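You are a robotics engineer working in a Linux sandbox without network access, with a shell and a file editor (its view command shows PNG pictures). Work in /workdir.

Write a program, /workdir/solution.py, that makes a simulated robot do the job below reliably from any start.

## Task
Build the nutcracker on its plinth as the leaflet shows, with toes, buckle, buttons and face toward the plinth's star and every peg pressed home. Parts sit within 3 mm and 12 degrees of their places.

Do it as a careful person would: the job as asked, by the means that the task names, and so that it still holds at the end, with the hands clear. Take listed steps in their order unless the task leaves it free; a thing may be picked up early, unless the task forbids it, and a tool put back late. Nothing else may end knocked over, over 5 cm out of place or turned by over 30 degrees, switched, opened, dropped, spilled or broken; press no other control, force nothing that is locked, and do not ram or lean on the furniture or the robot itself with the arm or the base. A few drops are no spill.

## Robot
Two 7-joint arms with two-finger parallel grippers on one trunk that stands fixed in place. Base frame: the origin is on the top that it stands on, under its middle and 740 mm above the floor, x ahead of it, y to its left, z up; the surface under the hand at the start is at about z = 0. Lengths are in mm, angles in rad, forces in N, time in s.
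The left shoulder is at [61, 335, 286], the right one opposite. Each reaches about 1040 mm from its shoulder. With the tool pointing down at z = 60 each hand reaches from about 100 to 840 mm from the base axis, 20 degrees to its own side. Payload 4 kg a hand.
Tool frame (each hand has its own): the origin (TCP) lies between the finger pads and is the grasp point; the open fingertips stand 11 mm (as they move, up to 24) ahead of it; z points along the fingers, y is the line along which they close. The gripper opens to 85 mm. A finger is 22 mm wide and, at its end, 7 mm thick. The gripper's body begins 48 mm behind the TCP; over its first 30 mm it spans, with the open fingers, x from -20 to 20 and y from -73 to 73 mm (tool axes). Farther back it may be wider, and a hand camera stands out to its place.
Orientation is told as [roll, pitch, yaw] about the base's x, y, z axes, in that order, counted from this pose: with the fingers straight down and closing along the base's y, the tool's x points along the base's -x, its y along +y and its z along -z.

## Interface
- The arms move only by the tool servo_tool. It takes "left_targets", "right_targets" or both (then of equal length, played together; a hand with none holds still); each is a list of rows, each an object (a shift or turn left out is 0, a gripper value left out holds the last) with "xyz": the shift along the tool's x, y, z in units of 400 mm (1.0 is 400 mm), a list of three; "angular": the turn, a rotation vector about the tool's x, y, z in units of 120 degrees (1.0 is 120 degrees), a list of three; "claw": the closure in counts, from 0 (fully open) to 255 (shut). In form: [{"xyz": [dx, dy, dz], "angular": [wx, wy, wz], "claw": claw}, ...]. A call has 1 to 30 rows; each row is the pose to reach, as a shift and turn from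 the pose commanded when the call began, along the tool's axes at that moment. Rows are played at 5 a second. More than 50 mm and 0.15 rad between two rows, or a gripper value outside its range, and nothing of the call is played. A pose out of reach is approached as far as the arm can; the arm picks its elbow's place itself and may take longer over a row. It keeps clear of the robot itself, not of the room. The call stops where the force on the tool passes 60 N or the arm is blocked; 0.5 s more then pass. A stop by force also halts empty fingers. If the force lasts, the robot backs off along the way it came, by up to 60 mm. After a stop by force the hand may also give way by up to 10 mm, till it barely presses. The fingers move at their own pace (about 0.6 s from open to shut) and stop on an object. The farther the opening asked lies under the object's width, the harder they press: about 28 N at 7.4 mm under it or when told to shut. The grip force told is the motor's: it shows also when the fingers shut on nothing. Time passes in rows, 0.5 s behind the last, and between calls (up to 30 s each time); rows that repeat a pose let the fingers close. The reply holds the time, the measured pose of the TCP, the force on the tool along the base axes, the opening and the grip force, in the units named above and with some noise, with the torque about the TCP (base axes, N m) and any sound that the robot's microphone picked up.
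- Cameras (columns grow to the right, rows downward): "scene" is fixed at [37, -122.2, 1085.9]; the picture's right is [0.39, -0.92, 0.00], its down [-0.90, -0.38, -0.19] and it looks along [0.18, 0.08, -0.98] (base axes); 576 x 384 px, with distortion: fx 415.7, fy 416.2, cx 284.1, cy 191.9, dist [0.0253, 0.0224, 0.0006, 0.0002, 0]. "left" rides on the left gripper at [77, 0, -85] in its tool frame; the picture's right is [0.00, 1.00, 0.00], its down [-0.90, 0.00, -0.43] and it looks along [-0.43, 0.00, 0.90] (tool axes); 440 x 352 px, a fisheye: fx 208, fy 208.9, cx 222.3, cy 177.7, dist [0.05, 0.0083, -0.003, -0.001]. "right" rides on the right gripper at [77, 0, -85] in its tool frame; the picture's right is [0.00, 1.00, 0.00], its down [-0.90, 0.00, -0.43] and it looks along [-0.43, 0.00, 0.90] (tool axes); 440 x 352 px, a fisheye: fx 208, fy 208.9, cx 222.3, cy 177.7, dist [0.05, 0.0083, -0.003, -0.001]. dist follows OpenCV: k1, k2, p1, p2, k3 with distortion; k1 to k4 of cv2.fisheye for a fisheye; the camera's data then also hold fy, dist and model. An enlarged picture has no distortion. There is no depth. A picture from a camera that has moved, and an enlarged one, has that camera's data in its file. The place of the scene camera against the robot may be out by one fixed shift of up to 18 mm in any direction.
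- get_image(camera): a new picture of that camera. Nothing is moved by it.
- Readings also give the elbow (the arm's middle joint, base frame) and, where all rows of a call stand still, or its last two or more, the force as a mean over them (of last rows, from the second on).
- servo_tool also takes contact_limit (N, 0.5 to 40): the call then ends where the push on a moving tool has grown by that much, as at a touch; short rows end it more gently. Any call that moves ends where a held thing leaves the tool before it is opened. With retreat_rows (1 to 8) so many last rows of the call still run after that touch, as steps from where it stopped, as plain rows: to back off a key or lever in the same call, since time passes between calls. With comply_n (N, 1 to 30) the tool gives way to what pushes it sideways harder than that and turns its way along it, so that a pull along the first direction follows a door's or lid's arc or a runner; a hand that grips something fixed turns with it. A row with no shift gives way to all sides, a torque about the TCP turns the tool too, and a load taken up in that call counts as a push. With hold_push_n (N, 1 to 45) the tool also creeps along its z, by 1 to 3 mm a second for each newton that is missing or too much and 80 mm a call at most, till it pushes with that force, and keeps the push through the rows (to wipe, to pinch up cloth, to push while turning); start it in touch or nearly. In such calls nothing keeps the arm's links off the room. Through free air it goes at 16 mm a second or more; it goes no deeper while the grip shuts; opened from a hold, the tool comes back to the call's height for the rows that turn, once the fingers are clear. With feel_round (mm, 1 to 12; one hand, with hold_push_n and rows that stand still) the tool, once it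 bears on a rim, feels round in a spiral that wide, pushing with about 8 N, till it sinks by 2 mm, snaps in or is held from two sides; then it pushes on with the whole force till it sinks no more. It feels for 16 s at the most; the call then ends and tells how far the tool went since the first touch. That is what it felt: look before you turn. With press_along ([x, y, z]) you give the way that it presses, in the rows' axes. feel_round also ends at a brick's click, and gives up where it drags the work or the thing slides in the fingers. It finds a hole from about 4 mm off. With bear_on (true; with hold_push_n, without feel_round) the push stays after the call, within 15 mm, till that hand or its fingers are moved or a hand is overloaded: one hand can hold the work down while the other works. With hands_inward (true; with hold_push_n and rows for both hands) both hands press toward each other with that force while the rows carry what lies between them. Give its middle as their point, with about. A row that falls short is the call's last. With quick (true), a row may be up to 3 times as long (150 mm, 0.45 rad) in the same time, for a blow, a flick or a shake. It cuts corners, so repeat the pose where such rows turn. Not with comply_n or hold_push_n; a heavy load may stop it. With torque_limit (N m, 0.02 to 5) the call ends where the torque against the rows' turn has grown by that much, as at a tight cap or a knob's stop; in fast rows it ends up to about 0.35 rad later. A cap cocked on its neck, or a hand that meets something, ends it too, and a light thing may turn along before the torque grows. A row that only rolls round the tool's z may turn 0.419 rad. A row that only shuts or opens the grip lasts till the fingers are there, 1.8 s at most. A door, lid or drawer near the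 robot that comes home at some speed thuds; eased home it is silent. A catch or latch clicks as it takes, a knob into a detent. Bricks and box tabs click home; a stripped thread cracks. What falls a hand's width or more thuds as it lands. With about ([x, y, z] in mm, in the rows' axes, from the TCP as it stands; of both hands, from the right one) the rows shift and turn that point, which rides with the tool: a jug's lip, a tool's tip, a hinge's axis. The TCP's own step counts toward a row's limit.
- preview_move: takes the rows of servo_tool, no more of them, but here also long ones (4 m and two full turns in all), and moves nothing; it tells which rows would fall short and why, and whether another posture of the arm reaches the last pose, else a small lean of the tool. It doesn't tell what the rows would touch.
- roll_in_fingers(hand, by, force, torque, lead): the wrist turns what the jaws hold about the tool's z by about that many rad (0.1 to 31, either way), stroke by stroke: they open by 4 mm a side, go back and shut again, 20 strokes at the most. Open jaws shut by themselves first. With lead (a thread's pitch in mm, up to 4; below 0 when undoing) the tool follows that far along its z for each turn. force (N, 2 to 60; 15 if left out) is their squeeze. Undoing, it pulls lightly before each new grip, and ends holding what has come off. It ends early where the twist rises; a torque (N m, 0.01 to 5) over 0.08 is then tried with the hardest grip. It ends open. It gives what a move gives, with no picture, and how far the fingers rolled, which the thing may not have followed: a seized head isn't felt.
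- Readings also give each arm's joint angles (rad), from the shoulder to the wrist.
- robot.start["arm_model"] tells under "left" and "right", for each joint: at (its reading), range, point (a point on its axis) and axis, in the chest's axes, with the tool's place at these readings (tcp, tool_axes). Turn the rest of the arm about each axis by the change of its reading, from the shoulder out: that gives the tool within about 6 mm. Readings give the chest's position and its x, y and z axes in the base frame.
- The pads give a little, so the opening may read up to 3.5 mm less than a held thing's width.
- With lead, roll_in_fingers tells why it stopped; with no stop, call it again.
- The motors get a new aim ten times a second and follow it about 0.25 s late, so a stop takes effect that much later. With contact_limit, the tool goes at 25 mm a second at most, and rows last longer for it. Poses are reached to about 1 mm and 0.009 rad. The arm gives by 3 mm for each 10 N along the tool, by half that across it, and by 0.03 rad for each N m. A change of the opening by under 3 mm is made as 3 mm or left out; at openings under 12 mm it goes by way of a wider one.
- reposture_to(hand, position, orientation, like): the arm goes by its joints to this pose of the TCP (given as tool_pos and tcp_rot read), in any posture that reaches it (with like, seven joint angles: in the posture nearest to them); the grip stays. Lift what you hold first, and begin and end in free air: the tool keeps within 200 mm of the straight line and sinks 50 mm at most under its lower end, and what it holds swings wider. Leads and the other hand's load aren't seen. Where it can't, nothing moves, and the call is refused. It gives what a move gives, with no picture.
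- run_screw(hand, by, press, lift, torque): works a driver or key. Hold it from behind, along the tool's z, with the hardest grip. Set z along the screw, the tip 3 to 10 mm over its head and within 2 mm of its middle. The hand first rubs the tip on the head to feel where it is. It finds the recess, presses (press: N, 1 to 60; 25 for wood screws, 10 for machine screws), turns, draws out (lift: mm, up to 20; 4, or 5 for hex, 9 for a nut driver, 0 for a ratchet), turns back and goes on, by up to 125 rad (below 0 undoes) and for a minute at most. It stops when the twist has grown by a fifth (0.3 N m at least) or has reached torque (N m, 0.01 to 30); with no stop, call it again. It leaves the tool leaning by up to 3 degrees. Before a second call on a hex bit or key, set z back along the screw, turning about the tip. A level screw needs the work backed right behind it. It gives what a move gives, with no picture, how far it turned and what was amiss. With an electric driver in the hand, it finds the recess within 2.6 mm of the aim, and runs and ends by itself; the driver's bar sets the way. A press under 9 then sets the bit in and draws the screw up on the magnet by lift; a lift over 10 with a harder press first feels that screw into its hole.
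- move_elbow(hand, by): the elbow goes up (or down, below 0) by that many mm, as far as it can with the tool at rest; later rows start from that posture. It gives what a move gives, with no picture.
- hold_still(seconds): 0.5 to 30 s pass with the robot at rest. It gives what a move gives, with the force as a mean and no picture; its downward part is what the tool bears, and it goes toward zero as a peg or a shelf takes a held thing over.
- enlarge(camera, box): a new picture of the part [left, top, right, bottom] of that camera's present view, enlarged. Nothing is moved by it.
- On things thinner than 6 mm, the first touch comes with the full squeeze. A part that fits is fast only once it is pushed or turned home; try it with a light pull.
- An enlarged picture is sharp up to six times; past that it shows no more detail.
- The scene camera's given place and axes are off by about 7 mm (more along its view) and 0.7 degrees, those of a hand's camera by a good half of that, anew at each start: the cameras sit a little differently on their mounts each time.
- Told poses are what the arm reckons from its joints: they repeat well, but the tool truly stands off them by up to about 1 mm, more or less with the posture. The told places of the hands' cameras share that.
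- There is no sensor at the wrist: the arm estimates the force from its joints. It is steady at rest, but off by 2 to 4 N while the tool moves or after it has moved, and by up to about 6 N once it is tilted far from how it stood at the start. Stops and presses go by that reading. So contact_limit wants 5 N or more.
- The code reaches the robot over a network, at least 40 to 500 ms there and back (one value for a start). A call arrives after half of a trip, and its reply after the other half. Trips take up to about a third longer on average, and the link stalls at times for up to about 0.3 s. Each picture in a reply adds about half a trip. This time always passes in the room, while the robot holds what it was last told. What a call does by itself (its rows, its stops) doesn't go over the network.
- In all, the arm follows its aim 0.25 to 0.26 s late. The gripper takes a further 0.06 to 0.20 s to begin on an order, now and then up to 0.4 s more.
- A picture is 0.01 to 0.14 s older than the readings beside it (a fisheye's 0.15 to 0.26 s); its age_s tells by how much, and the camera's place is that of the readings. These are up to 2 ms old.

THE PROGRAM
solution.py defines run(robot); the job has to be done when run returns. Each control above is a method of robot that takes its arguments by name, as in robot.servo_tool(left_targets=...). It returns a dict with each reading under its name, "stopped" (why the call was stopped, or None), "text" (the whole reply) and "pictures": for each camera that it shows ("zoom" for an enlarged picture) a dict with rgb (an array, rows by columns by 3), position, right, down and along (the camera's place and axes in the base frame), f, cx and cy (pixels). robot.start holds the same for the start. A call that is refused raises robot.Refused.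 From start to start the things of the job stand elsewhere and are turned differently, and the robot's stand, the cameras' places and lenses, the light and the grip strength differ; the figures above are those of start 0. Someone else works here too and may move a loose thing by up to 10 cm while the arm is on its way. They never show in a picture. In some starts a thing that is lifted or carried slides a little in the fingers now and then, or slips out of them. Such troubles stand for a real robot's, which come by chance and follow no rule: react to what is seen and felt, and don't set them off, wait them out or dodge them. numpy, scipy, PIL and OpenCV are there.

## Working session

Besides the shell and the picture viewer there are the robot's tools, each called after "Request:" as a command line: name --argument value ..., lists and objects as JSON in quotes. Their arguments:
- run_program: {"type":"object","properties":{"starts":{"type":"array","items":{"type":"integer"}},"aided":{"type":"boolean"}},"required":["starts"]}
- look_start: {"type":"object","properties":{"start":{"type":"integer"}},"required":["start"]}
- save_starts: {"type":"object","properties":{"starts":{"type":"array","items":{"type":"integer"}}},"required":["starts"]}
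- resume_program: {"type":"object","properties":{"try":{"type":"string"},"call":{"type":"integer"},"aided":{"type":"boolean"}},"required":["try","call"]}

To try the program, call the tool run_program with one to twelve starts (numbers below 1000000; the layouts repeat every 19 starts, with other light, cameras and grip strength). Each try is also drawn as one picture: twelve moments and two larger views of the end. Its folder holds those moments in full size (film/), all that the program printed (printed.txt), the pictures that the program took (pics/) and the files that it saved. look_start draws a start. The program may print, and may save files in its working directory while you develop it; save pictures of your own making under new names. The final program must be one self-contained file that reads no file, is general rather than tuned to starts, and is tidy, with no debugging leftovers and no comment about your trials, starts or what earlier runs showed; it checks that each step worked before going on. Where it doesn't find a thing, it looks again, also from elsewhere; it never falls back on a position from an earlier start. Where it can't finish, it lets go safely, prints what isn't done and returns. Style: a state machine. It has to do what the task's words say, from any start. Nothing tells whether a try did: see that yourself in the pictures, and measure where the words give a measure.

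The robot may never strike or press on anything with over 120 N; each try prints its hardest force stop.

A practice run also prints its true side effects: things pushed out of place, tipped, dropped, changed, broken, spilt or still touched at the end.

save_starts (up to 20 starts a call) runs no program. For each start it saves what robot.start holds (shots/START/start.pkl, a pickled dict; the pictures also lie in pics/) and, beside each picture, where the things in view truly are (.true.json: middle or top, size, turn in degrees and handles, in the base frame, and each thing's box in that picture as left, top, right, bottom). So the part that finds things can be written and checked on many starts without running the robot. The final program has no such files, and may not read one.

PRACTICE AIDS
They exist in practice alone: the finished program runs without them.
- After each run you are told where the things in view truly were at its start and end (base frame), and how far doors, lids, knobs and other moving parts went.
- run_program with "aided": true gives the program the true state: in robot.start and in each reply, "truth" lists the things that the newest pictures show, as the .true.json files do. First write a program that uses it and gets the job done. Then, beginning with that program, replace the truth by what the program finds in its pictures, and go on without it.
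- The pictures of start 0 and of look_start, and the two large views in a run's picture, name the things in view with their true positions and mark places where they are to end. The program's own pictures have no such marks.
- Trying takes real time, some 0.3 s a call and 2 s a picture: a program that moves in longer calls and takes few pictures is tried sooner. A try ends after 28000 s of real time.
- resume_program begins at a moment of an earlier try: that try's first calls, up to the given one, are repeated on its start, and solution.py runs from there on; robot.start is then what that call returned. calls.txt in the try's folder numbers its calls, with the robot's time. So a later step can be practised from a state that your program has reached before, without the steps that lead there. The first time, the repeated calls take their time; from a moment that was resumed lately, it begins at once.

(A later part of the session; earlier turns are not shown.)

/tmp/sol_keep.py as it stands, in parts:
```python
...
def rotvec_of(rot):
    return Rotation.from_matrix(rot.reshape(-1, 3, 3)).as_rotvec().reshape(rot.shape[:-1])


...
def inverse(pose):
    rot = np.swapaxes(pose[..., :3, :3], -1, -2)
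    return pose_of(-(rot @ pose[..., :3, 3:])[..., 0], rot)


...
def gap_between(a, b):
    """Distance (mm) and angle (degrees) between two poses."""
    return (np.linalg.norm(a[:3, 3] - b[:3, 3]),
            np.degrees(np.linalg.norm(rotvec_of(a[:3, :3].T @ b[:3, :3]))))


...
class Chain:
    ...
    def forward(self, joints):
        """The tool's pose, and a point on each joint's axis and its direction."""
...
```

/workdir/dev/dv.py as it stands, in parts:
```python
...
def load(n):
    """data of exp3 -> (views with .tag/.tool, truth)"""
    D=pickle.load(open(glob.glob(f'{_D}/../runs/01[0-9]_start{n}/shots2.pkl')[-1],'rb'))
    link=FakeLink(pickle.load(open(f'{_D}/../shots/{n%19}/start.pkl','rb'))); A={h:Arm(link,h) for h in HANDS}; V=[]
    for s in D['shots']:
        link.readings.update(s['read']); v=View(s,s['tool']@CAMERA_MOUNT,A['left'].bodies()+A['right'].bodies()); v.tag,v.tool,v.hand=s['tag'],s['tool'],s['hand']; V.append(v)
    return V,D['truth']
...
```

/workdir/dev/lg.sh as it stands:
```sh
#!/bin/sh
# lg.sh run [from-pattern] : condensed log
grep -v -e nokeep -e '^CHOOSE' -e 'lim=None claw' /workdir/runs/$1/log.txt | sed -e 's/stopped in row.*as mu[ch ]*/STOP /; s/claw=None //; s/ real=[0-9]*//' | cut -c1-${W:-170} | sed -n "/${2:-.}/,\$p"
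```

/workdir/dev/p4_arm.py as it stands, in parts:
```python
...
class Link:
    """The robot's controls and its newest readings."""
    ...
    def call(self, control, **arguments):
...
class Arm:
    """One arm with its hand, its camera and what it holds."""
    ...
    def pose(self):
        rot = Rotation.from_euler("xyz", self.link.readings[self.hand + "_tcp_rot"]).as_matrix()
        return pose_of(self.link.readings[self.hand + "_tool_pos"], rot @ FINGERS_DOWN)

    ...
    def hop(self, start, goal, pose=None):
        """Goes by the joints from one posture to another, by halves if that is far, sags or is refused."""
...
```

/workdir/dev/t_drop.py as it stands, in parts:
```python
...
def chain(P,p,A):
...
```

Request:
run_program --starts '[42,43,44,45,46,47,48,49,50,51,52,53]'

```text
start 42: the program ran to its end; ended at 1457 s after 825 calls; force stops 0; side effects: none; picture: runs/023_start42/film.png
truly, at the start (base frame, mm): plinth middle [386.0, 37.0, 12.0], turned 68.0 degrees; belted waist middle [366.0, 357.0, 28.0], turned 127.0 degrees; bent arm middle [422.0, -141.0, 54.0], turned -90.0 degrees; straight arm middle [435.0, -208.0, 49.0], turned -90.0 degrees; long staff middle [435.0, -315.0, 96.0], turned -90.0 degrees; booted leg middle [172.0, 188.0, 10.0], turned -143.0 degrees; booted leg middle [212.0, 322.0, 10.0], turned -97.0 degrees; buttoned coat middle [506.0, 210.0, 27.0], turned 86.0 degrees; bearded head middle [346.0, 538.0, 17.0], turned 2.0 degrees; tall hat middle [236.0, -112.0, 20.0], turned -92.0 degrees; hat plume middle [315.0, -290.0, 24.0], turned -90.0 degrees; toy drum middle [127.0, -246.0, 18.0], turned -31.0 degrees; head board middle [375.0, -220.0, 37.0], turned -90.0 degrees; body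 board middle [375.0, 350.0, 8.0], turned -90.0 degrees; nutcracker leaflet middle [625.0, 65.0, 133.0], turned -90.0 degrees
truly, at the end (base frame, mm): plinth middle [386.0, 37.0, 12.0], turned 68.0 degrees; belted waist middle [375.0, 42.0, 99.0], turned 68.0 degrees; bent arm middle [376.0, 6.0, 141.0], turned 68.0 degrees; straight arm middle [387.0, 71.0, 136.0], turned 68.0 degrees; long staff middle [385.0, -6.0, 105.0], turned -105.0 degrees; booted leg middle [385.0, 52.0, 55.0], turned 70.0 degrees; booted leg middle [375.0, 28.0, 55.0], turned 68.0 degrees; buttoned coat middle [375.0, 41.0, 131.0], turned 68.0 degrees; bearded head middle [375.0, 41.0, 175.0], turned 68.0 degrees; tall hat middle [375.0, 41.0, 216.0], turned 60.0 degrees; hat plume middle [375.0, 41.0, 251.0], turned 45.0 degrees; toy drum middle [423.0, 70.0, 32.0], turned -14.0 degrees; body board middle [375.0, 350.0, 8.0], turned -90.0 degrees
first leg: it has moved
second leg: stopped in row 18 (right hand): the held thing left the tool; the commanded pose is now the measured one
The nutcracker is built.

start 43: the program ran to its end; ended at 1480 s after 798 calls; force stops 0; side effects: none; picture: runs/023_start43/film.png
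truly, at the start (base frame, mm): plinth middle [235.0, 97.0, 12.0], turned 56.0 degrees; belted waist middle [216.0, 285.0, 28.0], turned 29.0 degrees; bent arm middle [372.0, -141.0, 54.0], turned -90.0 degrees; straight arm middle [385.0, -209.0, 49.0], turned -90.0 degrees; long staff middle [385.0, -315.0, 96.0], turned -90.0 degrees; booted leg middle [184.0, 350.0, 10.0], turned -167.0 degrees; booted leg middle [260.0, 385.0, 46.0], turned -90.0 degrees; buttoned coat middle [375.0, 281.0, 34.0], turned -90.0 degrees; bearded head middle [475.0, 463.0, 17.0], turned -83.0 degrees; tall hat middle [165.0, -82.0, 20.0], turned -4.0 degrees; hat plume middle [177.0, -240.0, 8.0], turned 19.0 degrees; toy drum middle [265.0, -210.0, 23.0], turned -90.0 degrees; nutcracker leaflet middle [577.0, 75.0, 133.0], turned -91.0 degrees; head board middle [325.0, -220.0, 37.0], turned -90.0 degrees; body board middle [325.0, 350.0, 8.0], turned -90.0 degrees
truly, at the end (base frame, mm): plinth middle [235.0, 96.0, 12.0], turned 56.0 degrees; belted waist middle [226.0, 104.0, 99.0], turned 56.0 degrees; bent arm middle [218.0, 69.0, 141.0], turned 55.0 degrees; straight arm middle [244.0, 130.0, 136.0], turned 56.0 degrees; long staff middle [225.0, 56.0, 105.0], turned 58.0 degrees; booted leg middle [237.0, 111.0, 55.0], turned 56.0 degrees; booted leg middle [223.0, 89.0, 55.0], turned 55.0 degrees; buttoned coat middle [226.0, 104.0, 131.0], turned 56.0 degrees; bearded head middle [226.0, 104.0, 175.0], turned 54.0 degrees; tall hat middle [226.0, 104.0, 216.0], turned 11.0 degrees; hat plume middle [226.0, 104.0, 251.0], turned 147.0 degrees; toy drum middle [278.0, 120.0, 32.0], turned 174.0 degrees; body board middle [325.0, 350.0, 8.0], turned -90.0 degrees
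plume: stopped (left hand): the held thing left the tool; the commanded pose is now the measured one
plume: it is not where it was seen
The nutcracker is built.

start 44: the program ran to its end; ended at 1766 s after 1001 calls; force stops 0; side effects: none; picture: runs/023_start44/film.png
truly, at the start (base frame, mm): plinth middle [328.0, -62.0, 12.0], turned 28.0 degrees; belted waist middle [277.0, 163.0, 28.0], turned -139.0 degrees; bent arm middle [397.0, -290.0, 54.0], turned -89.0 degrees; straight arm middle [411.0, -357.0, 49.0], turned -89.0 degrees; long staff middle [412.0, -463.0, 96.0], turned -89.0 degrees; booted leg middle [216.0, 338.0, 10.0], turned -9.0 degrees; booted leg middle [264.0, 234.0, 46.0], turned -91.0 degrees; buttoned coat middle [377.0, 128.0, 34.0], turned -91.0 degrees; bearded head middle [531.0, 325.0, 25.0], turned -119.0 degrees; tall hat middle [160.0, -322.0, 20.0], turned -168.0 degrees; hat plume middle [188.0, -422.0, 8.0], turned -31.0 degrees; toy drum middle [53.0, -451.0, 18.0], turned -63.0 degrees; nutcracker leaflet middle [575.0, -85.0, 133.0], turned -90.0 degrees; head board middle [351.0, -369.0, 37.0], turned -89.0 degrees; body board middle [329.0, 197.0, 8.0], turned -91.0 degrees
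truly, at the end (base frame, mm): plinth middle [328.0, -62.0, 12.0], turned 28.0 degrees; belted waist middle [323.0, -50.0, 99.0], turned 28.0 degrees; bent arm middle [300.0, -77.0, 141.0], turned 28.0 degrees; straight arm middle [351.0, -35.0, 136.0], turned 28.0 degrees; long staff middle [412.0, -463.0, 96.0], turned -89.0 degrees; booted leg middle [313.0, -62.0, 55.0], turned 27.0 degrees; booted leg middle [337.0, -50.0, 55.0], turned 29.0 degrees; buttoned coat middle [323.0, -50.0, 131.0], turned 28.0 degrees; bearded head middle [323.0, -50.0, 175.0], turned 28.0 degrees; tall hat middle [323.0, -50.0, 216.0], turned -60.0 degrees; hat plume middle [688.0, -664.0, 8.0], turned 146.0 degrees; toy drum middle [377.0, -61.0, 32.0], turned 32.0 degrees; head board middle [351.0, -369.0, 37.0], turned -89.0 degrees
head: stopped (left hand): the held thing left the tool; the commanded pose is now the measured one
head: it is not where it was seen
head: stopped in row 6 (left hand): the held thing left the tool; the commanded pose is now the measured one
plume: stopped (right hand): the held thing left the tool; the commanded pose is now the measured one
plume: it is not where it was seen
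plume: it is not where it was seen
plume: it is not where it was seen
plume: no grasp suits
plume: no grasp suits
plume: no grasp suits
plume: no grasp suits
plume: no grasp suits
plume: no grasp suits
plume: no grasp suits
plume: no grasp suits
plume: no grasp suits
plume: no grasp suits
Not done: plume, staff

start 45: the program ran to its end; ended at 1667 s after 867 calls; force stops 0; side effects: none; picture: runs/023_start45/film.png
truly, at the start (base frame, mm): plinth middle [368.0, -91.0, 12.0], turned 71.0 degrees; belted waist middle [270.0, 135.0, 28.0], turned -90.0 degrees; bent arm middle [372.0, -291.0, 54.0], turned -90.0 degrees; straight arm middle [385.0, -359.0, 49.0], turned -90.0 degrees; long staff middle [385.0, -465.0, 96.0], turned -90.0 degrees; booted leg middle [138.0, 87.0, 10.0], turned -145.0 degrees; booted leg middle [260.0, 235.0, 46.0], turned -90.0 degrees; buttoned coat middle [375.0, 131.0, 34.0], turned -90.0 degrees; bearded head middle [510.0, 287.0, 17.0], turned -65.0 degrees; tall hat middle [157.0, -333.0, 20.0], turned -177.0 degrees; hat plume middle [180.0, -382.0, 8.0], turned -137.0 degrees; toy drum middle [265.0, -360.0, 23.0], turned -90.0 degrees; nutcracker leaflet middle [569.0, -68.0, 133.0], turned -86.0 degrees; head board middle [325.0, -370.0, 37.0], turned -90.0 degrees; body board middle [325.0, 200.0, 8.0], turned -90.0 degrees
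truly, at the end (base frame, mm): plinth middle [368.0, -91.0, 12.0], turned 71.0 degrees; belted waist middle [357.0, -87.0, 99.0], turned 72.0 degrees; bent arm middle [360.0, -122.0, 141.0], turned 72.0 degrees; straight arm middle [367.0, -56.0, 136.0], turned 72.0 degrees; long staff middle [370.0, -134.0, 105.0], turned 124.0 degrees; booted leg middle [358.0, -101.0, 55.0], turned 72.0 degrees; booted leg middle [366.0, -77.0, 55.0], turned 71.0 degrees; buttoned coat middle [357.0, -87.0, 131.0], turned 72.0 degrees; bearded head middle [357.0, -87.0, 175.0], turned 71.0 degrees; tall hat middle [357.0, -87.0, 216.0], turned 159.0 degrees; hat plume middle [357.0, -87.0, 251.0], turned -92.0 degrees; toy drum middle [403.0, -56.0, 32.0], turned -66.0 degrees; head board middle [325.0, -370.0, 37.0], turned -90.0 degrees
plume: reposture_to was refused: it found no way there; nothing moved
staff: it is not where it was seen
staff: it was not found
The nutcracker is built.

start 46: the program ran to its end; ended at 1550 s after 815 calls; force stops 0; side effects: none; picture: runs/023_start46/film.png
truly, at the start (base frame, mm): plinth middle [310.0, -78.0, 12.0], turned -29.0 degrees; belted waist middle [201.0, 216.0, 23.0], turned 57.0 degrees; bent arm middle [372.0, -241.0, 54.0], turned -90.0 degrees; straight arm middle [385.0, -309.0, 49.0], turned -90.0 degrees; long staff middle [385.0, -415.0, 96.0], turned -90.0 degrees; booted leg middle [198.0, 331.0, 10.0], turned 12.0 degrees; booted leg middle [260.0, 285.0, 46.0], turned -90.0 degrees; buttoned coat middle [375.0, 181.0, 34.0], turned -90.0 degrees; bearded head middle [375.0, 330.0, 30.0], turned -90.0 degrees; tall hat middle [142.0, -211.0, 20.0], turned -62.0 degrees; hat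 plume middle [198.0, -343.0, 7.0], turned 62.0 degrees; toy drum middle [182.0, -417.0, 15.0], turned -87.0 degrees; nutcracker leaflet middle [575.0, 11.0, 133.0], turned -92.0 degrees; head board middle [325.0, -320.0, 37.0], turned -90.0 degrees
truly, at the end (base frame, mm): plinth middle [310.0, -78.0, 12.0], turned -29.0 degrees; belted waist middle [317.0, -68.0, 99.0], turned -29.0 degrees; bent arm middle [282.0, -63.0, 141.0], turned -30.0 degrees; straight arm middle [345.0, -83.0, 136.0], turned -29.0 degrees; long staff middle [268.0, -71.0, 105.0], turned 4.0 degrees; booted leg middle [302.0, -66.0, 55.0], turned -31.0 degrees; booted leg middle [325.0, -79.0, 55.0], turned -28.0 degrees; buttoned coat middle [317.0, -68.0, 131.0], turned -29.0 degrees; bearded head middle [317.0, -68.0, 175.0], turned -29.0 degrees; tall hat middle [317.0, -68.0, 216.0], turned -94.0 degrees; hat plume middle [317.0, -68.0, 251.0], turned 74.0 degrees; toy drum middle [338.0, -119.0, 32.0], turned -125.0 degrees; head board middle [325.0, -320.0, 37.0], turned -90.0 degrees; body board middle [325.0, 250.0, 8.0], turned -90.0 degrees
The nutcracker is built.

start 47: the program ran to its end; ended at 2329 s after 1058 calls; force stops 0; side effects: none; picture: runs/023_start47/film.png
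truly, at the start (base frame, mm): plinth middle [402.0, -2.0, 12.0], turned 178.0 degrees; belted waist middle [297.0, 411.0, 28.0], turned 126.0 degrees; bent arm middle [438.0, -164.0, 54.0], turned -90.0 degrees; straight arm middle [452.0, -231.0, 49.0], turned -90.0 degrees; long staff middle [453.0, -337.0, 96.0], turned -90.0 degrees; booted leg middle [217.0, 220.0, 10.0], turned 162.0 degrees; booted leg middle [205.0, 299.0, 12.0], turned -89.0 degrees; buttoned coat middle [446.0, 158.0, 20.0], turned 161.0 degrees; bearded head middle [479.0, 534.0, 17.0], turned 75.0 degrees; tall hat middle [229.0, -104.0, 20.0], turned 109.0 degrees; hat plume middle [232.0, -307.0, 8.0], turned -35.0 degrees; toy drum middle [185.0, -223.0, 18.0], turned 65.0 degrees; head board middle [392.0, -242.0, 37.0], turned -90.0 degrees; nutcracker leaflet middle [632.0, 79.0, 133.0], turned -90.0 degrees; body board middle [385.0, 350.0, 8.0], turned -90.0 degrees
truly, at the end (base frame, mm): plinth middle [403.0, -2.0, 12.0], turned 178.0 degrees; belted waist middle [402.0, -14.0, 99.0], turned 178.0 degrees; bent arm middle [435.0, -2.0, 141.0], turned 178.0 degrees; straight arm middle [370.0, -13.0, 136.0], turned 178.0 degrees; long staff middle [444.0, 11.0, 105.0], turned 28.0 degrees; booted leg middle [389.0, -8.0, 55.0], turned 179.0 degrees; booted leg middle [415.0, -9.0, 55.0], turned 177.0 degrees; buttoned coat middle [402.0, -14.0, 131.0], turned 178.0 degrees; bearded head middle [402.0, -14.0, 175.0], turned 178.0 degrees; tall hat middle [402.0, -14.0, 216.0], turned 20.0 degrees; hat plume middle [402.0, -14.0, 251.0], turned 85.0 degrees; toy drum middle [360.0, 21.0, 32.0], turned -174.0 degrees; body board middle [385.0, 350.0, 8.0], turned -90.0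 degrees
first leg: stopped in row 4 (left hand): the held thing left the tool; the commanded pose is now the measured one
second leg: stopped (left hand): the held thing left the tool; the commanded pose is now the measured one
coat: stopped in row 4 (left hand): the held thing left the tool; the commanded pose is now the measured one
hat: stopped (left hand): the held thing left the tool; the commanded pose is now the measured one
hat: it is not where it was seen
hat: stopped in row 11 (right hand): the held thing left the tool; the commanded pose is now the measured one
hat: reposture_to was refused: it found no way there; nothing moved
The nutcracker is built.

start 48: the program ran to its end; ended at 1230 s after 722 calls; force stops 0; side effects: none; picture: runs/023_start48/film.png
truly, at the start (base frame, mm): plinth middle [431.0, 4.0, 12.0], turned -61.0 degrees; belted waist middle [253.0, 197.0, 24.0], turned -180.0 degrees; bent arm middle [422.0, -241.0, 54.0], turned -90.0 degrees; straight arm middle [435.0, -308.0, 49.0], turned -90.0 degrees; long staff middle [435.0, -415.0, 96.0], turned -90.0 degrees; booted leg middle [221.0, 372.0, 10.0], turned 32.0 degrees; booted leg middle [309.0, 285.0, 46.0], turned -90.0 degrees; buttoned coat middle [425.0, 181.0, 34.0], turned -90.0 degrees; bearded head middle [540.0, 245.0, 17.0], turned -88.0 degrees; tall hat middle [227.0, -200.0, 20.0], turned 151.0 degrees; hat plume middle [248.0, -422.0, 8.0], turned -138.0 degrees; toy drum middle [184.0, -332.0, 18.0], turned 88.0 degrees; body board middle [375.0, 250.0, 8.0], turned -90.0 degrees; nutcracker leaflet middle [625.0, 4.0, 133.0], turned -90.0 degrees; head board middle [375.0, -320.0, 37.0], turned -90.0 degrees
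truly, at the end (base frame, mm): plinth middle [431.0, 4.0, 12.0], turned -61.0 degrees; belted waist middle [442.0, 10.0, 99.0], turned -61.0 degrees; bent arm middle [415.0, 32.0, 141.0], turned -61.0 degrees; straight arm middle [458.0, -18.0, 136.0], turned -61.0 degrees; long staff middle [399.0, 32.0, 105.0], turned -95.0 degrees; booted leg middle [431.0, 19.0, 55.0], turned -61.0 degrees; booted leg middle [443.0, -4.0, 55.0], turned -60.0 degrees; buttoned coat middle [442.0, 10.0, 131.0], turned -61.0 degrees; bearded head middle [442.0, 10.0, 175.0], turned -62.0 degrees; tall hat middle [442.0, 10.0, 216.0], turned -119.0 degrees; hat plume middle [442.0, 10.0, 251.0], turned -73.0 degrees; toy drum middle [434.0, -45.0, 32.0], turned 50.0 degrees; head board middle [375.0, -320.0, 37.0], turned -90.0 degrees
plume: reposture_to was refused: it found no way there; nothing moved
The nutcracker is built.

start 49: the program ran to its end; ended at 1407 s after 785 calls; force stops 0; side effects: none; picture: runs/023_start49/film.png
truly, at the start (base frame, mm): plinth middle [312.0, -14.0, 12.0], turned 10.0 degrees; belted waist middle [350.0, 180.0, 28.0], turned -93.0 degrees; bent arm middle [424.0, -249.0, 54.0], turned -87.0 degrees; straight arm middle [441.0, -315.0, 49.0], turned -87.0 degrees; long staff middle [447.0, -421.0, 96.0], turned -87.0 degrees; booted leg middle [251.0, 200.0, 11.0], turned 59.0 degrees; booted leg middle [308.0, 260.0, 46.0], turned -90.0 degrees; buttoned coat middle [423.0, 155.0, 34.0], turned -90.0 degrees; bearded head middle [623.0, 237.0, 17.0], turned 61.0 degrees; tall hat middle [317.0, -243.0, 31.0], turned -87.0 degrees; hat plume middle [258.0, -364.0, 8.0], turned -140.0 degrees; toy drum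 middle [176.0, -348.0, 18.0], turned 23.0 degrees; nutcracker leaflet middle [625.0, -35.0, 133.0], turned -90.0 degrees; body board middle [373.0, 224.0, 8.0], turned -90.0 degrees; head board middle [382.0, -329.0, 37.0], turned -87.0 degrees
truly, at the end (base frame, mm): plinth middle [312.0, -14.0, 12.0], turned 10.0 degrees; belted waist middle [309.0, -2.0, 99.0], turned 11.0 degrees; bent arm middle [280.0, -21.0, 141.0], turned 11.0 degrees; straight arm middle [341.0, 5.0, 136.0], turned 11.0 degrees; long staff middle [274.0, -35.0, 105.0], turned -24.0 degrees; booted leg middle [323.0, -5.0, 55.0], turned 6.0 degrees; booted leg middle [298.0, -10.0, 55.0], turned 10.0 degrees; buttoned coat middle [309.0, -2.0, 131.0], turned 11.0 degrees; bearded head middle [309.0, -2.0, 175.0], turned 11.0 degrees; tall hat middle [309.0, -2.0, 216.0], turned 16.0 degrees; hat plume middle [309.0, -2.0, 251.0], turned 42.0 degrees; toy drum middle [359.0, -27.0, 32.0], turned -23.0 degrees; head board middle [382.0, -330.0, 37.0], turned -87.0 degrees
first leg: it has moved
The nutcracker is built.

start 50: the program ran to its end; ended at 2355 s after 1223 calls; force stops 0; side effects: nutcracker head on the floor; picture: runs/023_start50/film.png
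truly, at the start (base frame, mm): plinth middle [296.0, -17.0, 12.0], turned 12.0 degrees; belted waist middle [253.0, 262.0, 23.0], turned 78.0 degrees; bent arm middle [422.0, -191.0, 54.0], turned -90.0 degrees; straight arm middle [435.0, -258.0, 49.0], turned -90.0 degrees; long staff middle [435.0, -365.0, 96.0], turned -90.0 degrees; booted leg middle [249.0, 354.0, 10.0], turned 12.0 degrees; booted leg middle [309.0, 335.0, 46.0], turned -90.0 degrees; buttoned coat middle [425.0, 231.0, 34.0], turned -90.0 degrees; bearded head middle [478.0, 473.0, 17.0], turned 96.0 degrees; tall hat middle [119.0, -201.0, 20.0], turned 175.0 degrees; hat plume middle [252.0, -377.0, 8.0], turned -48.0 degrees; toy drum middle [315.0, -260.0, 23.0], turned -90.0 degrees; head board middle [375.0, -270.0, 37.0], turned -90.0 degrees; nutcracker leaflet middle [614.0, 63.0, 133.0], turned -93.0 degrees; body board middle [375.0, 300.0, 8.0], turned -90.0 degrees
truly, at the end (base frame, mm): plinth middle [296.0, -17.0, 12.0], turned 12.0 degrees; belted waist middle [293.0, -5.0, 99.0], turned 12.0 degrees; bent arm middle [264.0, -24.0, 141.0], turned 12.0 degrees; straight arm middle [325.0, 2.0, 136.0], turned 12.0 degrees; long staff middle [435.0, -365.0, 96.0], turned -90.0 degrees; booted leg middle [307.0, -8.0, 55.0], turned 12.0 degrees; booted leg middle [282.0, -13.0, 55.0], turned 12.0 degrees; buttoned coat middle [293.0, -5.0, 131.0], turned 12.0 degrees; bearded head middle [-989.0, 636.0, -723.0], turned -102.0 degrees; tall hat middle [119.0, -201.0, 20.0], turned 175.0 degrees; hat plume middle [252.0, -377.0, 8.0], turned -48.0 degrees; toy drum middle [343.0, -29.0, 32.0], turned 25.0 degrees; body board middle [375.0, 300.0, 8.0], turned -90.0 degrees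; head board middle [375.0, -270.0, 37.0], turned -90.0 degrees
first leg: the fingers did not close on it
first leg: no grasp suits
drum: stopped in row 2 (right hand): the held thing left the tool; the commanded pose is now the measured one
coat: stopped in row 5 (left hand): the held thing left the tool; the commanded pose is now the measured one
head: stopped (left hand): the held thing left the tool; the commanded pose is now the measured one
head: it is not where it was seen
head: it was not found
head: it was not found
head: it is not where it was seen
head: it is not where it was seen
head: it is not where it was seen
head: it is not where it was seen
head: it is not where it was seen
head: it was not found
head: it is not where it was seen
head: it was not found
head: it is not where it was seen
head: it was not found
Not done: head, hat, plume, staff

start 51: the program ran to its end; ended at 1555 s after 939 calls; force stops 0; side effects: none; picture: runs/023_start51/film.png
truly, at the start (base frame, mm): plinth middle [336.0, -77.0, 12.0], turned -177.0 degrees; belted waist middle [347.0, 163.0, 28.0], turned -179.0 degrees; bent arm middle [447.0, -298.0, 54.0], turned -92.0 degrees; straight arm middle [457.0, -366.0, 49.0], turned -92.0 degrees; long staff middle [453.0, -472.0, 96.0], turned -92.0 degrees; booted leg middle [233.0, 123.0, 10.0], turned 13.0 degrees; booted leg middle [309.0, 235.0, 46.0], turned -90.0 degrees; buttoned coat middle [425.0, 131.0, 34.0], turned -90.0 degrees; bearded head middle [510.0, 453.0, 17.0], turned 57.0 degrees; tall hat middle [304.0, -209.0, 20.0], turned 176.0 degrees; hat plume middle [245.0, -455.0, 8.0], turned -135.0 degrees; toy drum middle [205.0, -377.0, 18.0], turned 73.0 degrees; head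 board middle [397.0, -375.0, 37.0], turned -92.0 degrees; nutcracker leaflet middle [632.0, -94.0, 133.0], turned -90.0 degrees; body board middle [375.0, 200.0, 8.0], turned -90.0 degrees
truly, at the end (base frame, mm): plinth middle [337.0, -77.0, 12.0], turned -177.0 degrees; belted waist middle [338.0, -89.0, 99.0], turned -177.0 degrees; bent arm middle [369.0, -74.0, 141.0], turned -177.0 degrees; straight arm middle [306.0, -91.0, 136.0], turned -177.0 degrees; long staff middle [376.0, -61.0, 105.0], turned 25.0 degrees; booted leg middle [350.0, -83.0, 55.0], turned -178.0 degrees; booted leg middle [324.0, -84.0, 55.0], turned -175.0 degrees; buttoned coat middle [338.0, -89.0, 131.0], turned -177.0 degrees; bearded head middle [338.0, -89.0, 175.0], turned -176.0 degrees; tall hat middle [338.0, -89.0, 216.0], turned 124.0 degrees; hat plume middle [338.0, -89.0, 251.0], turned -90.0 degrees; toy drum middle [291.0, -58.0, 32.0], turned 158.0 degrees; head board middle [396.0, -375.0, 37.0], turned -92.0 degrees
drum: it is not where it was seen
drum: it is not where it was seen
drum: stopped (right hand): the held thing left the tool; the commanded pose is now the measured one
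drum: it is not where it was seen
plume: reposture_to was refused: it found no way there; nothing moved
The nutcracker is built.

start 52: the program ran to its end; ended at 1586 s after 825 calls; force stops 0; side effects: none; picture: runs/023_start52/film.png
truly, at the start (base frame, mm): plinth middle [398.0, 4.0, 12.0], turned -22.0 degrees; belted waist middle [343.0, 179.0, 28.0], turned -38.0 degrees; bent arm middle [427.0, -248.0, 54.0], turned -92.0 degrees; straight arm middle [438.0, -316.0, 49.0], turned -92.0 degrees; long staff middle [435.0, -422.0, 96.0], turned -92.0 degrees; booted leg middle [228.0, 192.0, 10.0], turned -156.0 degrees; booted leg middle [309.0, 285.0, 46.0], turned -90.0 degrees; buttoned coat middle [425.0, 181.0, 34.0], turned -90.0 degrees; bearded head middle [551.0, 248.0, 17.0], turned 110.0 degrees; tall hat middle [250.0, -184.0, 20.0], turned 169.0 degrees; hat plume middle [252.0, -399.0, 8.0], turned -47.0 degrees; toy drum middle [222.0, -340.0, 15.0], turned -94.0 degrees; nutcracker leaflet middle [622.0, -13.0, 133.0], turned -92.0 degrees; body board middle [375.0, 250.0, 8.0], turned -90.0 degrees; head board middle [378.0, -325.0, 37.0], turned -92.0 degrees
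truly, at the end (base frame, mm): plinth middle [398.0, 4.0, 12.0], turned -22.0 degrees; belted waist middle [403.0, 15.0, 99.0], turned -22.0 degrees; bent arm middle [368.0, 15.0, 141.0], turned -22.0 degrees; straight arm middle [433.0, 3.0, 136.0], turned -22.0 degrees; long staff middle [356.0, 6.0, 105.0], turned -30.0 degrees; booted leg middle [389.0, 15.0, 55.0], turned -21.0 degrees; booted leg middle [413.0, 5.0, 55.0], turned -22.0 degrees; buttoned coat middle [403.0, 15.0, 131.0], turned -22.0 degrees; bearded head middle [403.0, 15.0, 175.0], turned -22.0 degrees; tall hat middle [403.0, 15.0, 216.0], turned 72.0 degrees; hat plume middle [403.0, 15.0, 251.0], turned 109.0 degrees; toy drum middle [431.0, -33.0, 32.0], turned 135.0 degrees; head board middle [378.0, -326.0, 37.0], turned -92.0 degrees
The nutcracker is built.

start 53: the program ran to its end; ended at 1397 s after 763 calls; force stops 0; side effects: none; picture: runs/023_start53/film.png
truly, at the start (base frame, mm): plinth middle [347.0, -26.0, 12.0], turned -169.0 degrees; belted waist middle [380.0, 176.0, 28.0], turned -20.0 degrees; bent arm middle [422.0, -241.0, 54.0], turned -90.0 degrees; straight arm middle [435.0, -308.0, 49.0], turned -90.0 degrees; long staff middle [436.0, -415.0, 96.0], turned -90.0 degrees; booted leg middle [174.0, 147.0, 10.0], turned 150.0 degrees; booted leg middle [309.0, 285.0, 46.0], turned -90.0 degrees; buttoned coat middle [543.0, 260.0, 20.0], turned -103.0 degrees; bearded head middle [425.0, 330.0, 30.0], turned -90.0 degrees; tall hat middle [315.0, -230.0, 31.0], turned -90.0 degrees; hat plume middle [253.0, -331.0, 8.0], turned 158.0 degrees; toy drum middle [157.0, -343.0, 18.0], turned 113.0 degrees; head board middle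 [375.0, -320.0, 37.0], turned -90.0 degrees; nutcracker leaflet middle [611.0, -48.0, 133.0], turned -90.0 degrees; body board middle [375.0, 250.0, 8.0], turned -90.0 degrees
truly, at the end (base frame, mm): plinth middle [347.0, -26.0, 12.0], turned -169.0 degrees; belted waist middle [350.0, -38.0, 99.0], turned -169.0 degrees; bent arm middle [379.0, -19.0, 141.0], turned -169.0 degrees; straight arm middle [318.0, -44.0, 136.0], turned -169.0 degrees; long staff middle [384.0, -4.0, 105.0], turned -28.0 degrees; booted leg middle [361.0, -30.0, 55.0], turned -170.0 degrees; booted leg middle [336.0, -35.0, 55.0], turned -170.0 degrees; buttoned coat middle [350.0, -38.0, 131.0], turned -169.0 degrees; bearded head middle [350.0, -38.0, 175.0], turned -172.0 degrees; tall hat middle [350.0, -38.0, 216.0], turned -167.0 degrees; hat plume middle [350.0, -38.0, 251.0], turned -105.0 degrees; toy drum middle [300.0, -13.0, 32.0], turned -106.0 degrees; head board middle [375.0, -320.0, 37.0], turned -90.0 degrees
coat: stopped in row 7 (right hand): the held thing left the tool; the commanded pose is now the measured one
The nutcracker is built.
```

```bash
cd /workdir/dev; for r in 022_start38 022_start39 022_start40 023_start42 023_start43 023_start44 023_start47 023_start50 023_start51 023_start53; do awk -v r=$r '/^PICK/{pk=$0; n=0} /^   plan/{n++; pl=$0} /^(INSPECT|CARRY|SET_ASIDE|ALIGN|LAY_DOWN|PICK)/{st=$0} /^RECOVER.*left the tool/{split(st,a," t="); split($0,b," t="); print r, a[1], "dt=" b[2]-a[2], "|", substr(pl,9,75), (prev ~ /thud/ ? "thud":""); want=1} {prev=$0} want&&/^   pin/{print "        ->", substr($0,8,60); want=0}' ../runs/$r/log.txt; done | cut -c1-190
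```

```text
022_start38 CARRY first leg #100 dt=16 | l c=0.9 g=0.0 w=23+None as=0 at=[15.6  1.8 67.9] lean -1/30 (-13, 12, 24) thud
        -> o007 2175.0 [189.1 274.7   9.5] tilt 89 first 0.74/2.5 best[
022_start38 CARRY hat #602 dt=10 | r c=0.6 g=0.0 w=40+None as=0 at=[-11.6  -5.7  44.5] lean -1/49 (0, 12, 200) thud
        -> o062 5365.0 [ 120.3 -225.7   20. ] tilt 89 first 0.77/2.6 be
022_start39 CARRY second leg #178 dt=9 | r c=1.0 g=0.0 w=23+None as=0 at=[18.1  4.2 63.8] lean -1/46 (13, 12, 24) 
        -> o017 2082.0 [112.4 328.5  10.4] tilt 89 first 0.60/2.1 best[
022_start39 CARRY hat #747 dt=9 | r c=0.3 g=0.0 w=41+None as=0 at=[-4.8 -5.3 43.5] lean -1/30 (0, 12, 200) thud
        -> o073 6375.0 [239.8 -38.6  20.5] tilt 89 first 0.80/2.4 best[
022_start39 CARRY hat #774 dt=10 | r c=1.1 g=0.0 w=41+None as=0 at=[10.2 -3.1 40.9] lean -1/60 (0, 12, 200) thud
        -> o076 5678.0 [ 166.1 -166.2   21. ] tilt 89 first 0.76/2.5 be
022_start40 SET_ASIDE second leg #160 dt=3 | None 
        -> o013 1214.0 [  9.6 415.8  10.8] tilt 89 first 0.84/2.5 best[
023_start42 LAY_DOWN second leg #204 dt=4 | r c=7.1 g=0.0 w=23+None as=0 at=[20.7  2.5 57.1] lean -1/1 [195.  121.1  10 
        -> o018 2305.0 [199.4  55.9   9.4] tilt 89 first 0.76/2.6 best[
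023_start43 CARRY plume #637 dt=30 | l c=2.7 g=0.0 w=16+None as=0 at=[-11.6 -18.1  18.5] lean -1/90 (0, 12, 242) thud
        -> o069 2755.0 [454.5 127.2   7.6] tilt 90 first 0.85/2.6 best[
023_start44 CARRY head #514 dt=9 | l c=7.5 g=0.0 w=36+None as=0 at=[-0.1 17.9  8.2] lean -1/49 [289.6 123.5  3 thud
        -> o056 4665.0 [456.4 184.9  15.9] tilt 90 first 0.71/2.6 best[
023_start44 PICK head #575 dt=28 | l c=9.2 g=2.0 w=36+13.0 as=0 at=[ 0.  13.4 39.9] lean 15/15 [377.4 263.4  3 
        -> o058 4026.0 [460.9 141.3  25.8] tilt 180 first 0.54/2.1 best
023_start44 CARRY plume #799 dt=5 | r c=10.3 g=0.0 w=16+None as=0 at=[ 15.1 -12.8  19.9] lean -1/45 [ 358.5 -17 thud
        -> o086 None [ 697.8 -340.2   11.3] tilt 83 first 0.17/1.8 best
023_start47 PICK first leg #79 dt=36 | l c=6.1 g=2.0 w=22+13.0 as=0 at=[16.7  2.4 67.7] lean 45/45 (13, 12, 24) 
        -> o006 1965.0 [270.2 226.6  11.2] tilt 89 first 0.72/2.4 best[
023_start47 CARRY second leg #249 dt=15 | l c=1.4 g=0.0 w=23+None as=0 at=[-14.    1.8  71.5] lean -1/30 (-13, 12, 24 
        -> o021 1931.0 [565.9 339.6  10.2] tilt 89 first 0.62/2.5 best[
023_start47 PICK coat #504 dt=27 | l c=3.1 g=1.0 w=62+13.0 as=0 at=[-0.  -7.7 28.7] lean 30/60 (0, 12, 112) 
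        -> o046 2182.0 [451.7 186.5  21.9] tilt 90 first 0.77/2.8 best[
023_start47 CARRY hat #747 dt=15 | l c=1.8 g=0.0 w=41+None as=0 at=[-12.2  -3.3  23. ] lean -1/75 (0, 12, 200) thud
        -> o076 5365.0 [ 158.8 -426.3   26.5] tilt 180 first 0.73/1.8 b
023_start47 PICK hat #811 dt=39 | r c=11.9 g=2.7 w=39+13.0 as=0 at=[-1.7 -1.  -5.7] lean 75/105 (0, 12, 200) thud
        -> o078 5121.0 [ 187.  -462.7   26.2] tilt 180 first 0.71/2.0 b
023_start50 PICK drum #263 dt=22 | r c=2.3 g=1.3 w=30+13.0 as=0 at=[ 0.7  0.  32.2] lean 15/15 (44, -22, 24) 
        -> o023 4226.0 [ 314.9 -260.7   26.3] tilt 1 first 0.75/1.9 bes
023_start50 PICK coat #383 dt=22 | l c=1.5 g=0.8 w=40+13.0 as=0 at=[ 0.   0.  36.5] lean 0/0 (0, 12, 112) 
        -> o037 879.0 [424.7 231.1  33.3] tilt 0 first 0.81/2.7 best[0]
023_start50 CARRY head #559 dt=3 | l c=5.2 g=0.0 w=36+None as=0 at=[ 0.6 14.4 32.7] lean -1/14 [341.2 237.2  3 
        -> o070 None [256.1 642.7  19.7] tilt 65 
023_start51 CARRY drum #328 dt=12 | r c=0.9 g=0.0 w=31+None as=0 at=[ 4.8 -8.3 31.9] lean -1/46 (44, -22, 24) thud
        -> o031 5472.0 [ 468.2 -202.4   18.2] tilt 180 first 0.72/2.5 b
023_start53 PICK coat #336 dt=44 | r c=4.4 g=0.9 w=62+13.0 as=0 at=[-0.  -7.5 28.7] lean 45/45 (0, 12, 112) 
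        -> o034 1214.0 [331.5 190.4  35. ] tilt 90 first 0.78/2.7 best[
```

```bash
cd /workdir/dev; W=200 ./lg.sh 023_start50 'LOCATE head' | head -28; W=200 ./lg.sh 023_start44 'LOCATE plume' | head -18; grep -E '^PICK plume|^RAKE|pin.*tilt' ../runs/023_start44/log.txt | tail -4 | cut -c1-120; grep -m1 -A1 '^TAKE_STOCK' ../runs/023_start44/log.txt | tail -1
```

```text
LOCATE head #539 t=968
   pin o055 3352.0 [478.3 472.4  15.7] tilt 89 first 0.64/2.6 best[0] 0.64/2.6
PICK head #547 t=983
   plan l c=7.0 g=1.1 w=36+13.0 as=0 at=[ 0.5 14.5 31.8] lean 14/14 [341.2 237.2  35. ]
   follow o056 first 0.78/2.4 moved [0.2 2.3]
INSPECT head #557 t=1017
   follow o057 first 0.90/2.0 moved [0.5 0.6]
CARRY head #559 t=1018
   plan l c=5.2 g=0.0 w=36+None as=0 at=[ 0.6 14.4 32.7] lean -1/14 [341.2 237.2  35. ]
    #560 reposture_to stopped (left hand): the held thing left the tool; the commanded pose is now the measured one None
RECOVER head #560 t=1021 stopped (left hand): the held thing left the tool; the commanded pose is now the measured one
LOCATE head #560 t=1021
RECOVER head #563 t=1024 it is not where it was seen
SURVEY head #563 t=1024
    #564 reposture_to None thud, thud
TAKE_STOCK head #599 t=1086
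   [ -50.  755. -605.  665.] figure [295.8 -16.2  -0. ] [array([375.2, 300.4,   6.9]), array([ 374.8, -269.5,   36.6])]
   head None; hat [ 119.1 -200.6   19.8] tilt 88; plume [ 251.9 -377.1    9.1] tilt 88; staff [ 434.  -363.8   96.1] tilt 1
LOCATE head #615 t=1115
RECOVER head #615 t=1115 it was not found
SURVEY head #615 t=1115
TAKE_STOCK head #645 t=1173
   [ -50.  755. -605.  665.] figure [295.8 -16.7  -0.2] [array([376.1, 300.3,   6.9]), array([ 374.9, -269.7,   36.6])]
   head None; hat [ 119.1 -200.5   19.5] tilt 88; plume [ 251.9 -377.1   10.4] tilt 88; staff [ 435.3 -365.5   95.6] tilt 0
LOCATE head #662 t=1211
RECOVER head #662 t=1211 it was not found
SURVEY head #662 t=1211
TAKE_STOCK head #695 t=1274
LOCATE plume #774 t=1346
   pin o077 2688.0 [ 188.2 -422.1    8.2] tilt 90 first 0.80/2.3 best[0] 0.80/2.3
PICK plume #785 t=1369
   plan r c=17.5 g=3.8 w=15+13.0 as=0 at=[ 15.6 -13.1  16.2] lean 45/45 [ 358.5 -173.7    7.7]
   plan r c=10.3 g=3.5 w=15+9.0 as=0 at=[ 15.3 -12.9  20. ] lean 45/45 [ 182.  -428.5    8.3]
   follow o078 first 0.80/2.3 moved [1.1 0.3]
INSPECT plume #797 t=1407
   follow o079 first 0.82/1.4 moved [0.9 0.3]
CARRY plume #799 t=1408
   plan r c=10.3 g=0.0 w=16+None as=0 at=[ 15.1 -12.8  19.9] lean -1/45 [ 358.5 -173.7    7.7]
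    #800 reposture_to stopped (right hand): the held thing left the tool; the commanded pose is now the measured one thud
RECOVER plume #800 t=1413 stopped (right hand): the held thing left the tool; the commanded pose is now the measured one
LOCATE plume #800 t=1413
RECOVER plume #804 t=1418 it is not where it was seen
SURVEY plume #804 t=1418
TAKE_STOCK plume #836 t=1471
   [ -50.  715. -705.  565.] figure [327.7 -60.6  -0.2] [array([ 350.6, -368.5,   36.9]), array([328.4, 197.6,   8. ])]
   plume [679.4 -10.6  10.2] tilt 126; staff [ 411.6 -462.8   96.6] tilt 1
RAKE plume #988 t=1743 real=1771
   pin o099 1210.0 [ 688.5 -664.5    6.9] tilt 87 first 0.62/2.2 best[2] 0.64/2.2
PICK plume #992 t=1749 real=1775
RAKE plume #992 t=1749 real=1776
   [ -50.  715. -705.  565.] figure [327.9 -61.7   0.3] [array([ 350.5, -368.8,   36.7]), array([328.6, 197. ,   7.7])]
```

```bash
cd /workdir/dev; cp ../solution.py /tmp/sol_keep.py; cat p0_head.py p1_solid.py p1b_parts.py p1c_tones.py p2_view.py p2b_fit.py p2c_search.py p3_robot.py p4_arm.py > ../solution.py; cat >> ../solution.py <<'E'
def run(robot):
    np.set_printoptions(precision=2,suppress=True,linewidth=160)
    link=Link(robot); a=Arm(link,'left'); t=lambda:link.readings['t']
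    link.call('hold_still',seconds=0.5); t0=t(); link.call('hold_still',seconds=0.5); print('hold',t()-t0, a.pose[:3,3])
    s=1
    for d in (0.02,0.05,0.1,0.2,0.4):
        q=a.joints; g=q+np.array([d*s,0,0,0,0,0,0]); p=a.pose; t0=t(); a.hop(q,g); s=-s
        print('hop',d,round(gap_between(p,a.pose)[0]),round(t()-t0,2))
    for d in (0.2,0.8):
        q=a.joints; g=q+np.array([0,0,0,0,0,0,d*s]); t0=t(); a.hop(q,g); s=-s; print('roll',d,round(t()-t0,2))
    for dq in ((-0.5,0.1,0,0.1,0,0,0),(0.6,-0.1,0.3,0,0.5,-0.3,-0.6),(0,0,-0.6,0.2,-0.8,0.2,0.3),(0.5,0,0,-0.2,-0.6,0.1,0.3)):
        q=a.joints; g=q+dq; T=a.chain.forward(np.linspace(q,g,29)[1:])[0]; t0=t()
        rows=[dict(xyz=(r[:3,3]/400).tolist(),angular=(rotvec_of(r[:3,:3])/np.radians(120)).tolist()) for r in inverse(a.aim)@T]
        r=link.call('servo_tool',left_targets=rows); a.aim=T[-1]
        print('servo',round(t()-t0,1),r['stopped'],np.array(gap_between(a.pose,T[-1])),a.joints-g,a.pose[:3,3])
        t0=t(); a.hop(a.joints,g); print('  fix',round(t()-t0,1),a.joints-g)
E
```

```text
(no output)
```

Request:
resume_program --try "023_start52" --call 4

```text
start 52: the program crashed; ended at 6 s after 0 calls; force stops 0; side effects: none; picture: runs/024_start52/film.png
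truly, at the start (base frame, mm): plinth middle [398.0, 4.0, 12.0], turned -22.0 degrees; belted waist middle [343.0, 179.0, 28.0], turned -38.0 degrees; bent arm middle [427.0, -248.0, 54.0], turned -92.0 degrees; straight arm middle [438.0, -316.0, 49.0], turned -92.0 degrees; long staff middle [435.0, -422.0, 96.0], turned -92.0 degrees; booted leg middle [228.0, 192.0, 10.0], turned -156.0 degrees; booted leg middle [309.0, 285.0, 46.0], turned -90.0 degrees; buttoned coat middle [425.0, 181.0, 34.0], turned -90.0 degrees; bearded head middle [551.0, 248.0, 17.0], turned 110.0 degrees; tall hat middle [250.0, -184.0, 20.0], turned 169.0 degrees; hat plume middle [252.0, -399.0, 8.0], turned -47.0 degrees; toy drum middle [222.0, -340.0, 15.0], turned -94.0 degrees; nutcracker leaflet middle [622.0, -13.0, 133.0], turned -92.0 degrees; body board middle [375.0, 250.0, 8.0], turned -90.0 degrees; head board middle [378.0, -325.0, 37.0], turned -92.0 degrees
truly, at the end (base frame, mm): plinth middle [398.0, 4.0, 12.0], turned -22.0 degrees; belted waist middle [343.0, 179.0, 28.0], turned -38.0 degrees; bent arm middle [427.0, -248.0, 54.0], turned -92.0 degrees; straight arm middle [438.0, -316.0, 49.0], turned -92.0 degrees; long staff middle [435.0, -422.0, 96.0], turned -92.0 degrees; booted leg middle [228.0, 192.0, 10.0], turned -156.0 degrees; booted leg middle [309.0, 285.0, 46.0], turned -90.0 degrees; buttoned coat middle [425.0, 181.0, 34.0], turned -90.0 degrees; bearded head middle [551.0, 248.0, 17.0], turned 110.0 degrees; tall hat middle [250.0, -184.0, 20.0], turned 169.0 degrees; hat plume middle [252.0, -399.0, 8.0], turned -47.0 degrees; toy drum middle [222.0, -340.0, 15.0], turned -94.0 degrees; head board middle [378.0, -325.0, 37.0],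 turned -92.0 degrees; body board middle [375.0, 250.0, 8.0], turned -90.0 degrees; nutcracker leaflet middle [622.0, -13.0, 133.0], turned -92.0 degrees
Traceback (most recent call last):
  File "solution.py", line 1224, in run
    link=Link(robot); a=Arm(link,'left'); t=lambda:link.readings['t']
                        ~~~^^^^^^^^^^^^^
  File "solution.py", line 980, in __init__
    self.lens, self.mount, self.calibrated = start["pictures"][hand], CAMERA_MOUNT, False
                                             ~~~~~~~~~~~~~~~~~^^^^^^
KeyError: 'left'
```

```bash
cp /tmp/sol_keep.py /workdir/solution.py
```

```text
(no output)
```

```bash
cd /workdir/dev; cat > x_hop.py <<'E'
def run(robot):
    np.set_printoptions(precision=2,suppress=True,linewidth=160)
    import pickle
    s0=pickle.load(open('/workdir/shots/14/start.pkl','rb')); robot.start['pictures']=s0['pictures']; robot.start.setdefault('arm_model',s0['arm_model'])
    link=Link(robot); a=Arm(link,'left'); t=lambda:link.readings['t']
    link.call('hold_still',seconds=0.5); t0=t(); link.call('hold_still',seconds=0.5); print('hold',t()-t0, a.pose[:3,3])
    s=1
    for d in (0.02,0.05,0.1,0.2,0.4):
        q=a.joints; g=q+np.array([d*s,0,0,0,0,0,0]); p=a.pose; t0=t(); a.hop(q,g); s=-s
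        print('hop',d,round(gap_between(p,a.pose)[0]),round(t()-t0,2))
    for d in (0.2,0.8):
        q=a.joints; g=q+np.array([0,0,0,0,0,0,d*s]); t0=t(); a.hop(q,g); s=-s; print('roll',d,round(t()-t0,2))
    for dq in ((-0.5,0.1,0,0.1,0,0,0),(0.6,-0.1,0.3,0,0.5,-0.3,-0.6),(0,0,-0.6,0.2,-0.8,0.2,-0.3),(0.5,0,0,-0.2,-0.6,0.1,0.3)):
        q=a.joints; g=q+dq; T=a.chain.forward(np.linspace(q,g,29)[1:])[0]; t0=t()
        rows=[dict(xyz=(r[:3,3]/400).tolist(),angular=(rotvec_of(r[:3,:3])/np.radians(120)).tolist()) for r in inverse(a.aim)@T]
        r=link.call('servo_tool',left_targets=rows); a.aim=T[-1]
        print('servo',round(t()-t0,1),r['stopped'],np.array(gap_between(a.pose,T[-1])),a.joints-g,a.pose[:3,3])
        t0=t(); a.hop(a.joints,g); print('  fix',round(t()-t0,1),a.joints-g)
E
cat p0_head.py p1_solid.py p1b_parts.py p1c_tones.py p2_view.py p2b_fit.py p2c_search.py p3_robot.py p4_arm.py x_hop.py > ../solution.py
```

```text
(no output)
```

Request:
resume_program --try "023_start52" --call 4

```text
start 52: the program ran to its end; ended at 53 s after 17 calls; force stops 0; side effects: none; picture: runs/025_start52/film.png
truly, at the start (base frame, mm): plinth middle [398.0, 4.0, 12.0], turned -22.0 degrees; belted waist middle [343.0, 179.0, 28.0], turned -38.0 degrees; bent arm middle [427.0, -248.0, 54.0], turned -92.0 degrees; straight arm middle [438.0, -316.0, 49.0], turned -92.0 degrees; long staff middle [435.0, -422.0, 96.0], turned -92.0 degrees; booted leg middle [228.0, 192.0, 10.0], turned -156.0 degrees; booted leg middle [309.0, 285.0, 46.0], turned -90.0 degrees; buttoned coat middle [425.0, 181.0, 34.0], turned -90.0 degrees; bearded head middle [551.0, 248.0, 17.0], turned 110.0 degrees; tall hat middle [250.0, -184.0,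 20.0], turned 169.0 degrees; hat plume middle [252.0, -399.0, 8.0], turned -47.0 degrees; toy drum middle [222.0, -340.0, 15.0], turned -94.0 degrees; nutcracker leaflet middle [622.0, -13.0, 133.0], turned -92.0 degrees; body board middle [375.0, 250.0, 8.0], turned -90.0 degrees; head board middle [378.0, -325.0, 37.0], turned -92.0 degrees
truly, at the end (base frame, mm): plinth middle [398.0, 4.0, 12.0], turned -22.0 degrees; belted waist middle [343.0, 179.0, 28.0], turned -38.0 degrees; bent arm middle [427.0, -248.0, 54.0], turned -92.0 degrees; straight arm middle [438.0, -316.0, 49.0], turned -92.0 degrees; long staff middle [435.0, -422.0, 96.0], turned -92.0 degrees; booted leg middle [228.0, 192.0, 10.0], turned -156.0 degrees; booted leg middle [309.0, 285.0, 46.0], turned -90.0 degrees; buttoned coat middle [425.0, 181.0, 34.0], turned -90.0 degrees; bearded head middle [551.0, 248.0, 17.0], turned 110.0 degrees; tall hat middle [250.0, -184.0, 20.0], turned 169.0 degrees; hat plume middle [252.0, -399.0, 8.0], turned -47.0 degrees; toy drum middle [222.0, -340.0, 15.0], turned -94.0 degrees; head board middle [378.0, -325.0, 37.0], turned -92.0 degrees; nutcracker leaflet middle [622.0, -13.0, 133.0], turned -92.0 degrees
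hold 1.2999999999999998 [474.2 394.6 383.8]
hop 0.02 8 1.1
hop 0.05 21 1.2
hop 0.1 43 1.3
hop 0.2 84 1.5
hop 0.4 167 2.0
roll 0.2 1.6
roll 0.8 3.2
servo 6.4 None [0.25 0.11] [ 0.15 -0.01  0.23  0.01 -0.07  0.    0.08] [423.4 477.3 315.9]
  fix 1.7 [ 0.    0.    0.01  0.   -0.    0.    0.  ]
servo 6.4 None [0.89 0.32] [-0.18  0.01 -0.25 -0.01  0.07  0.04 -0.06] [540.3 495.1 404.2]
  fix 1.6 [-0.01  0.   -0.01 -0.   -0.    0.   -0.  ]
servo 6.4 None [0.62 0.17] [ 0.17 -0.02  0.23  0.01 -0.05  0.02  0.06] [314.3  85.3 329.8]
  fix 1.9 [-0.01  0.   -0.01  0.    0.   -0.   -0.  ]
servo 6.4 None [0.52 0.17] [-0.24  0.07 -0.39 -0.01  0.13 -0.1  -0.09] [  74.5 -113.8  502.6]
  fix 1.8 [-0.02  0.   -0.03  0.    0.01 -0.01 -0.01]
```

```bash
cp /tmp/sol_keep.py /workdir/solution.py
```

```text
(no output)
```

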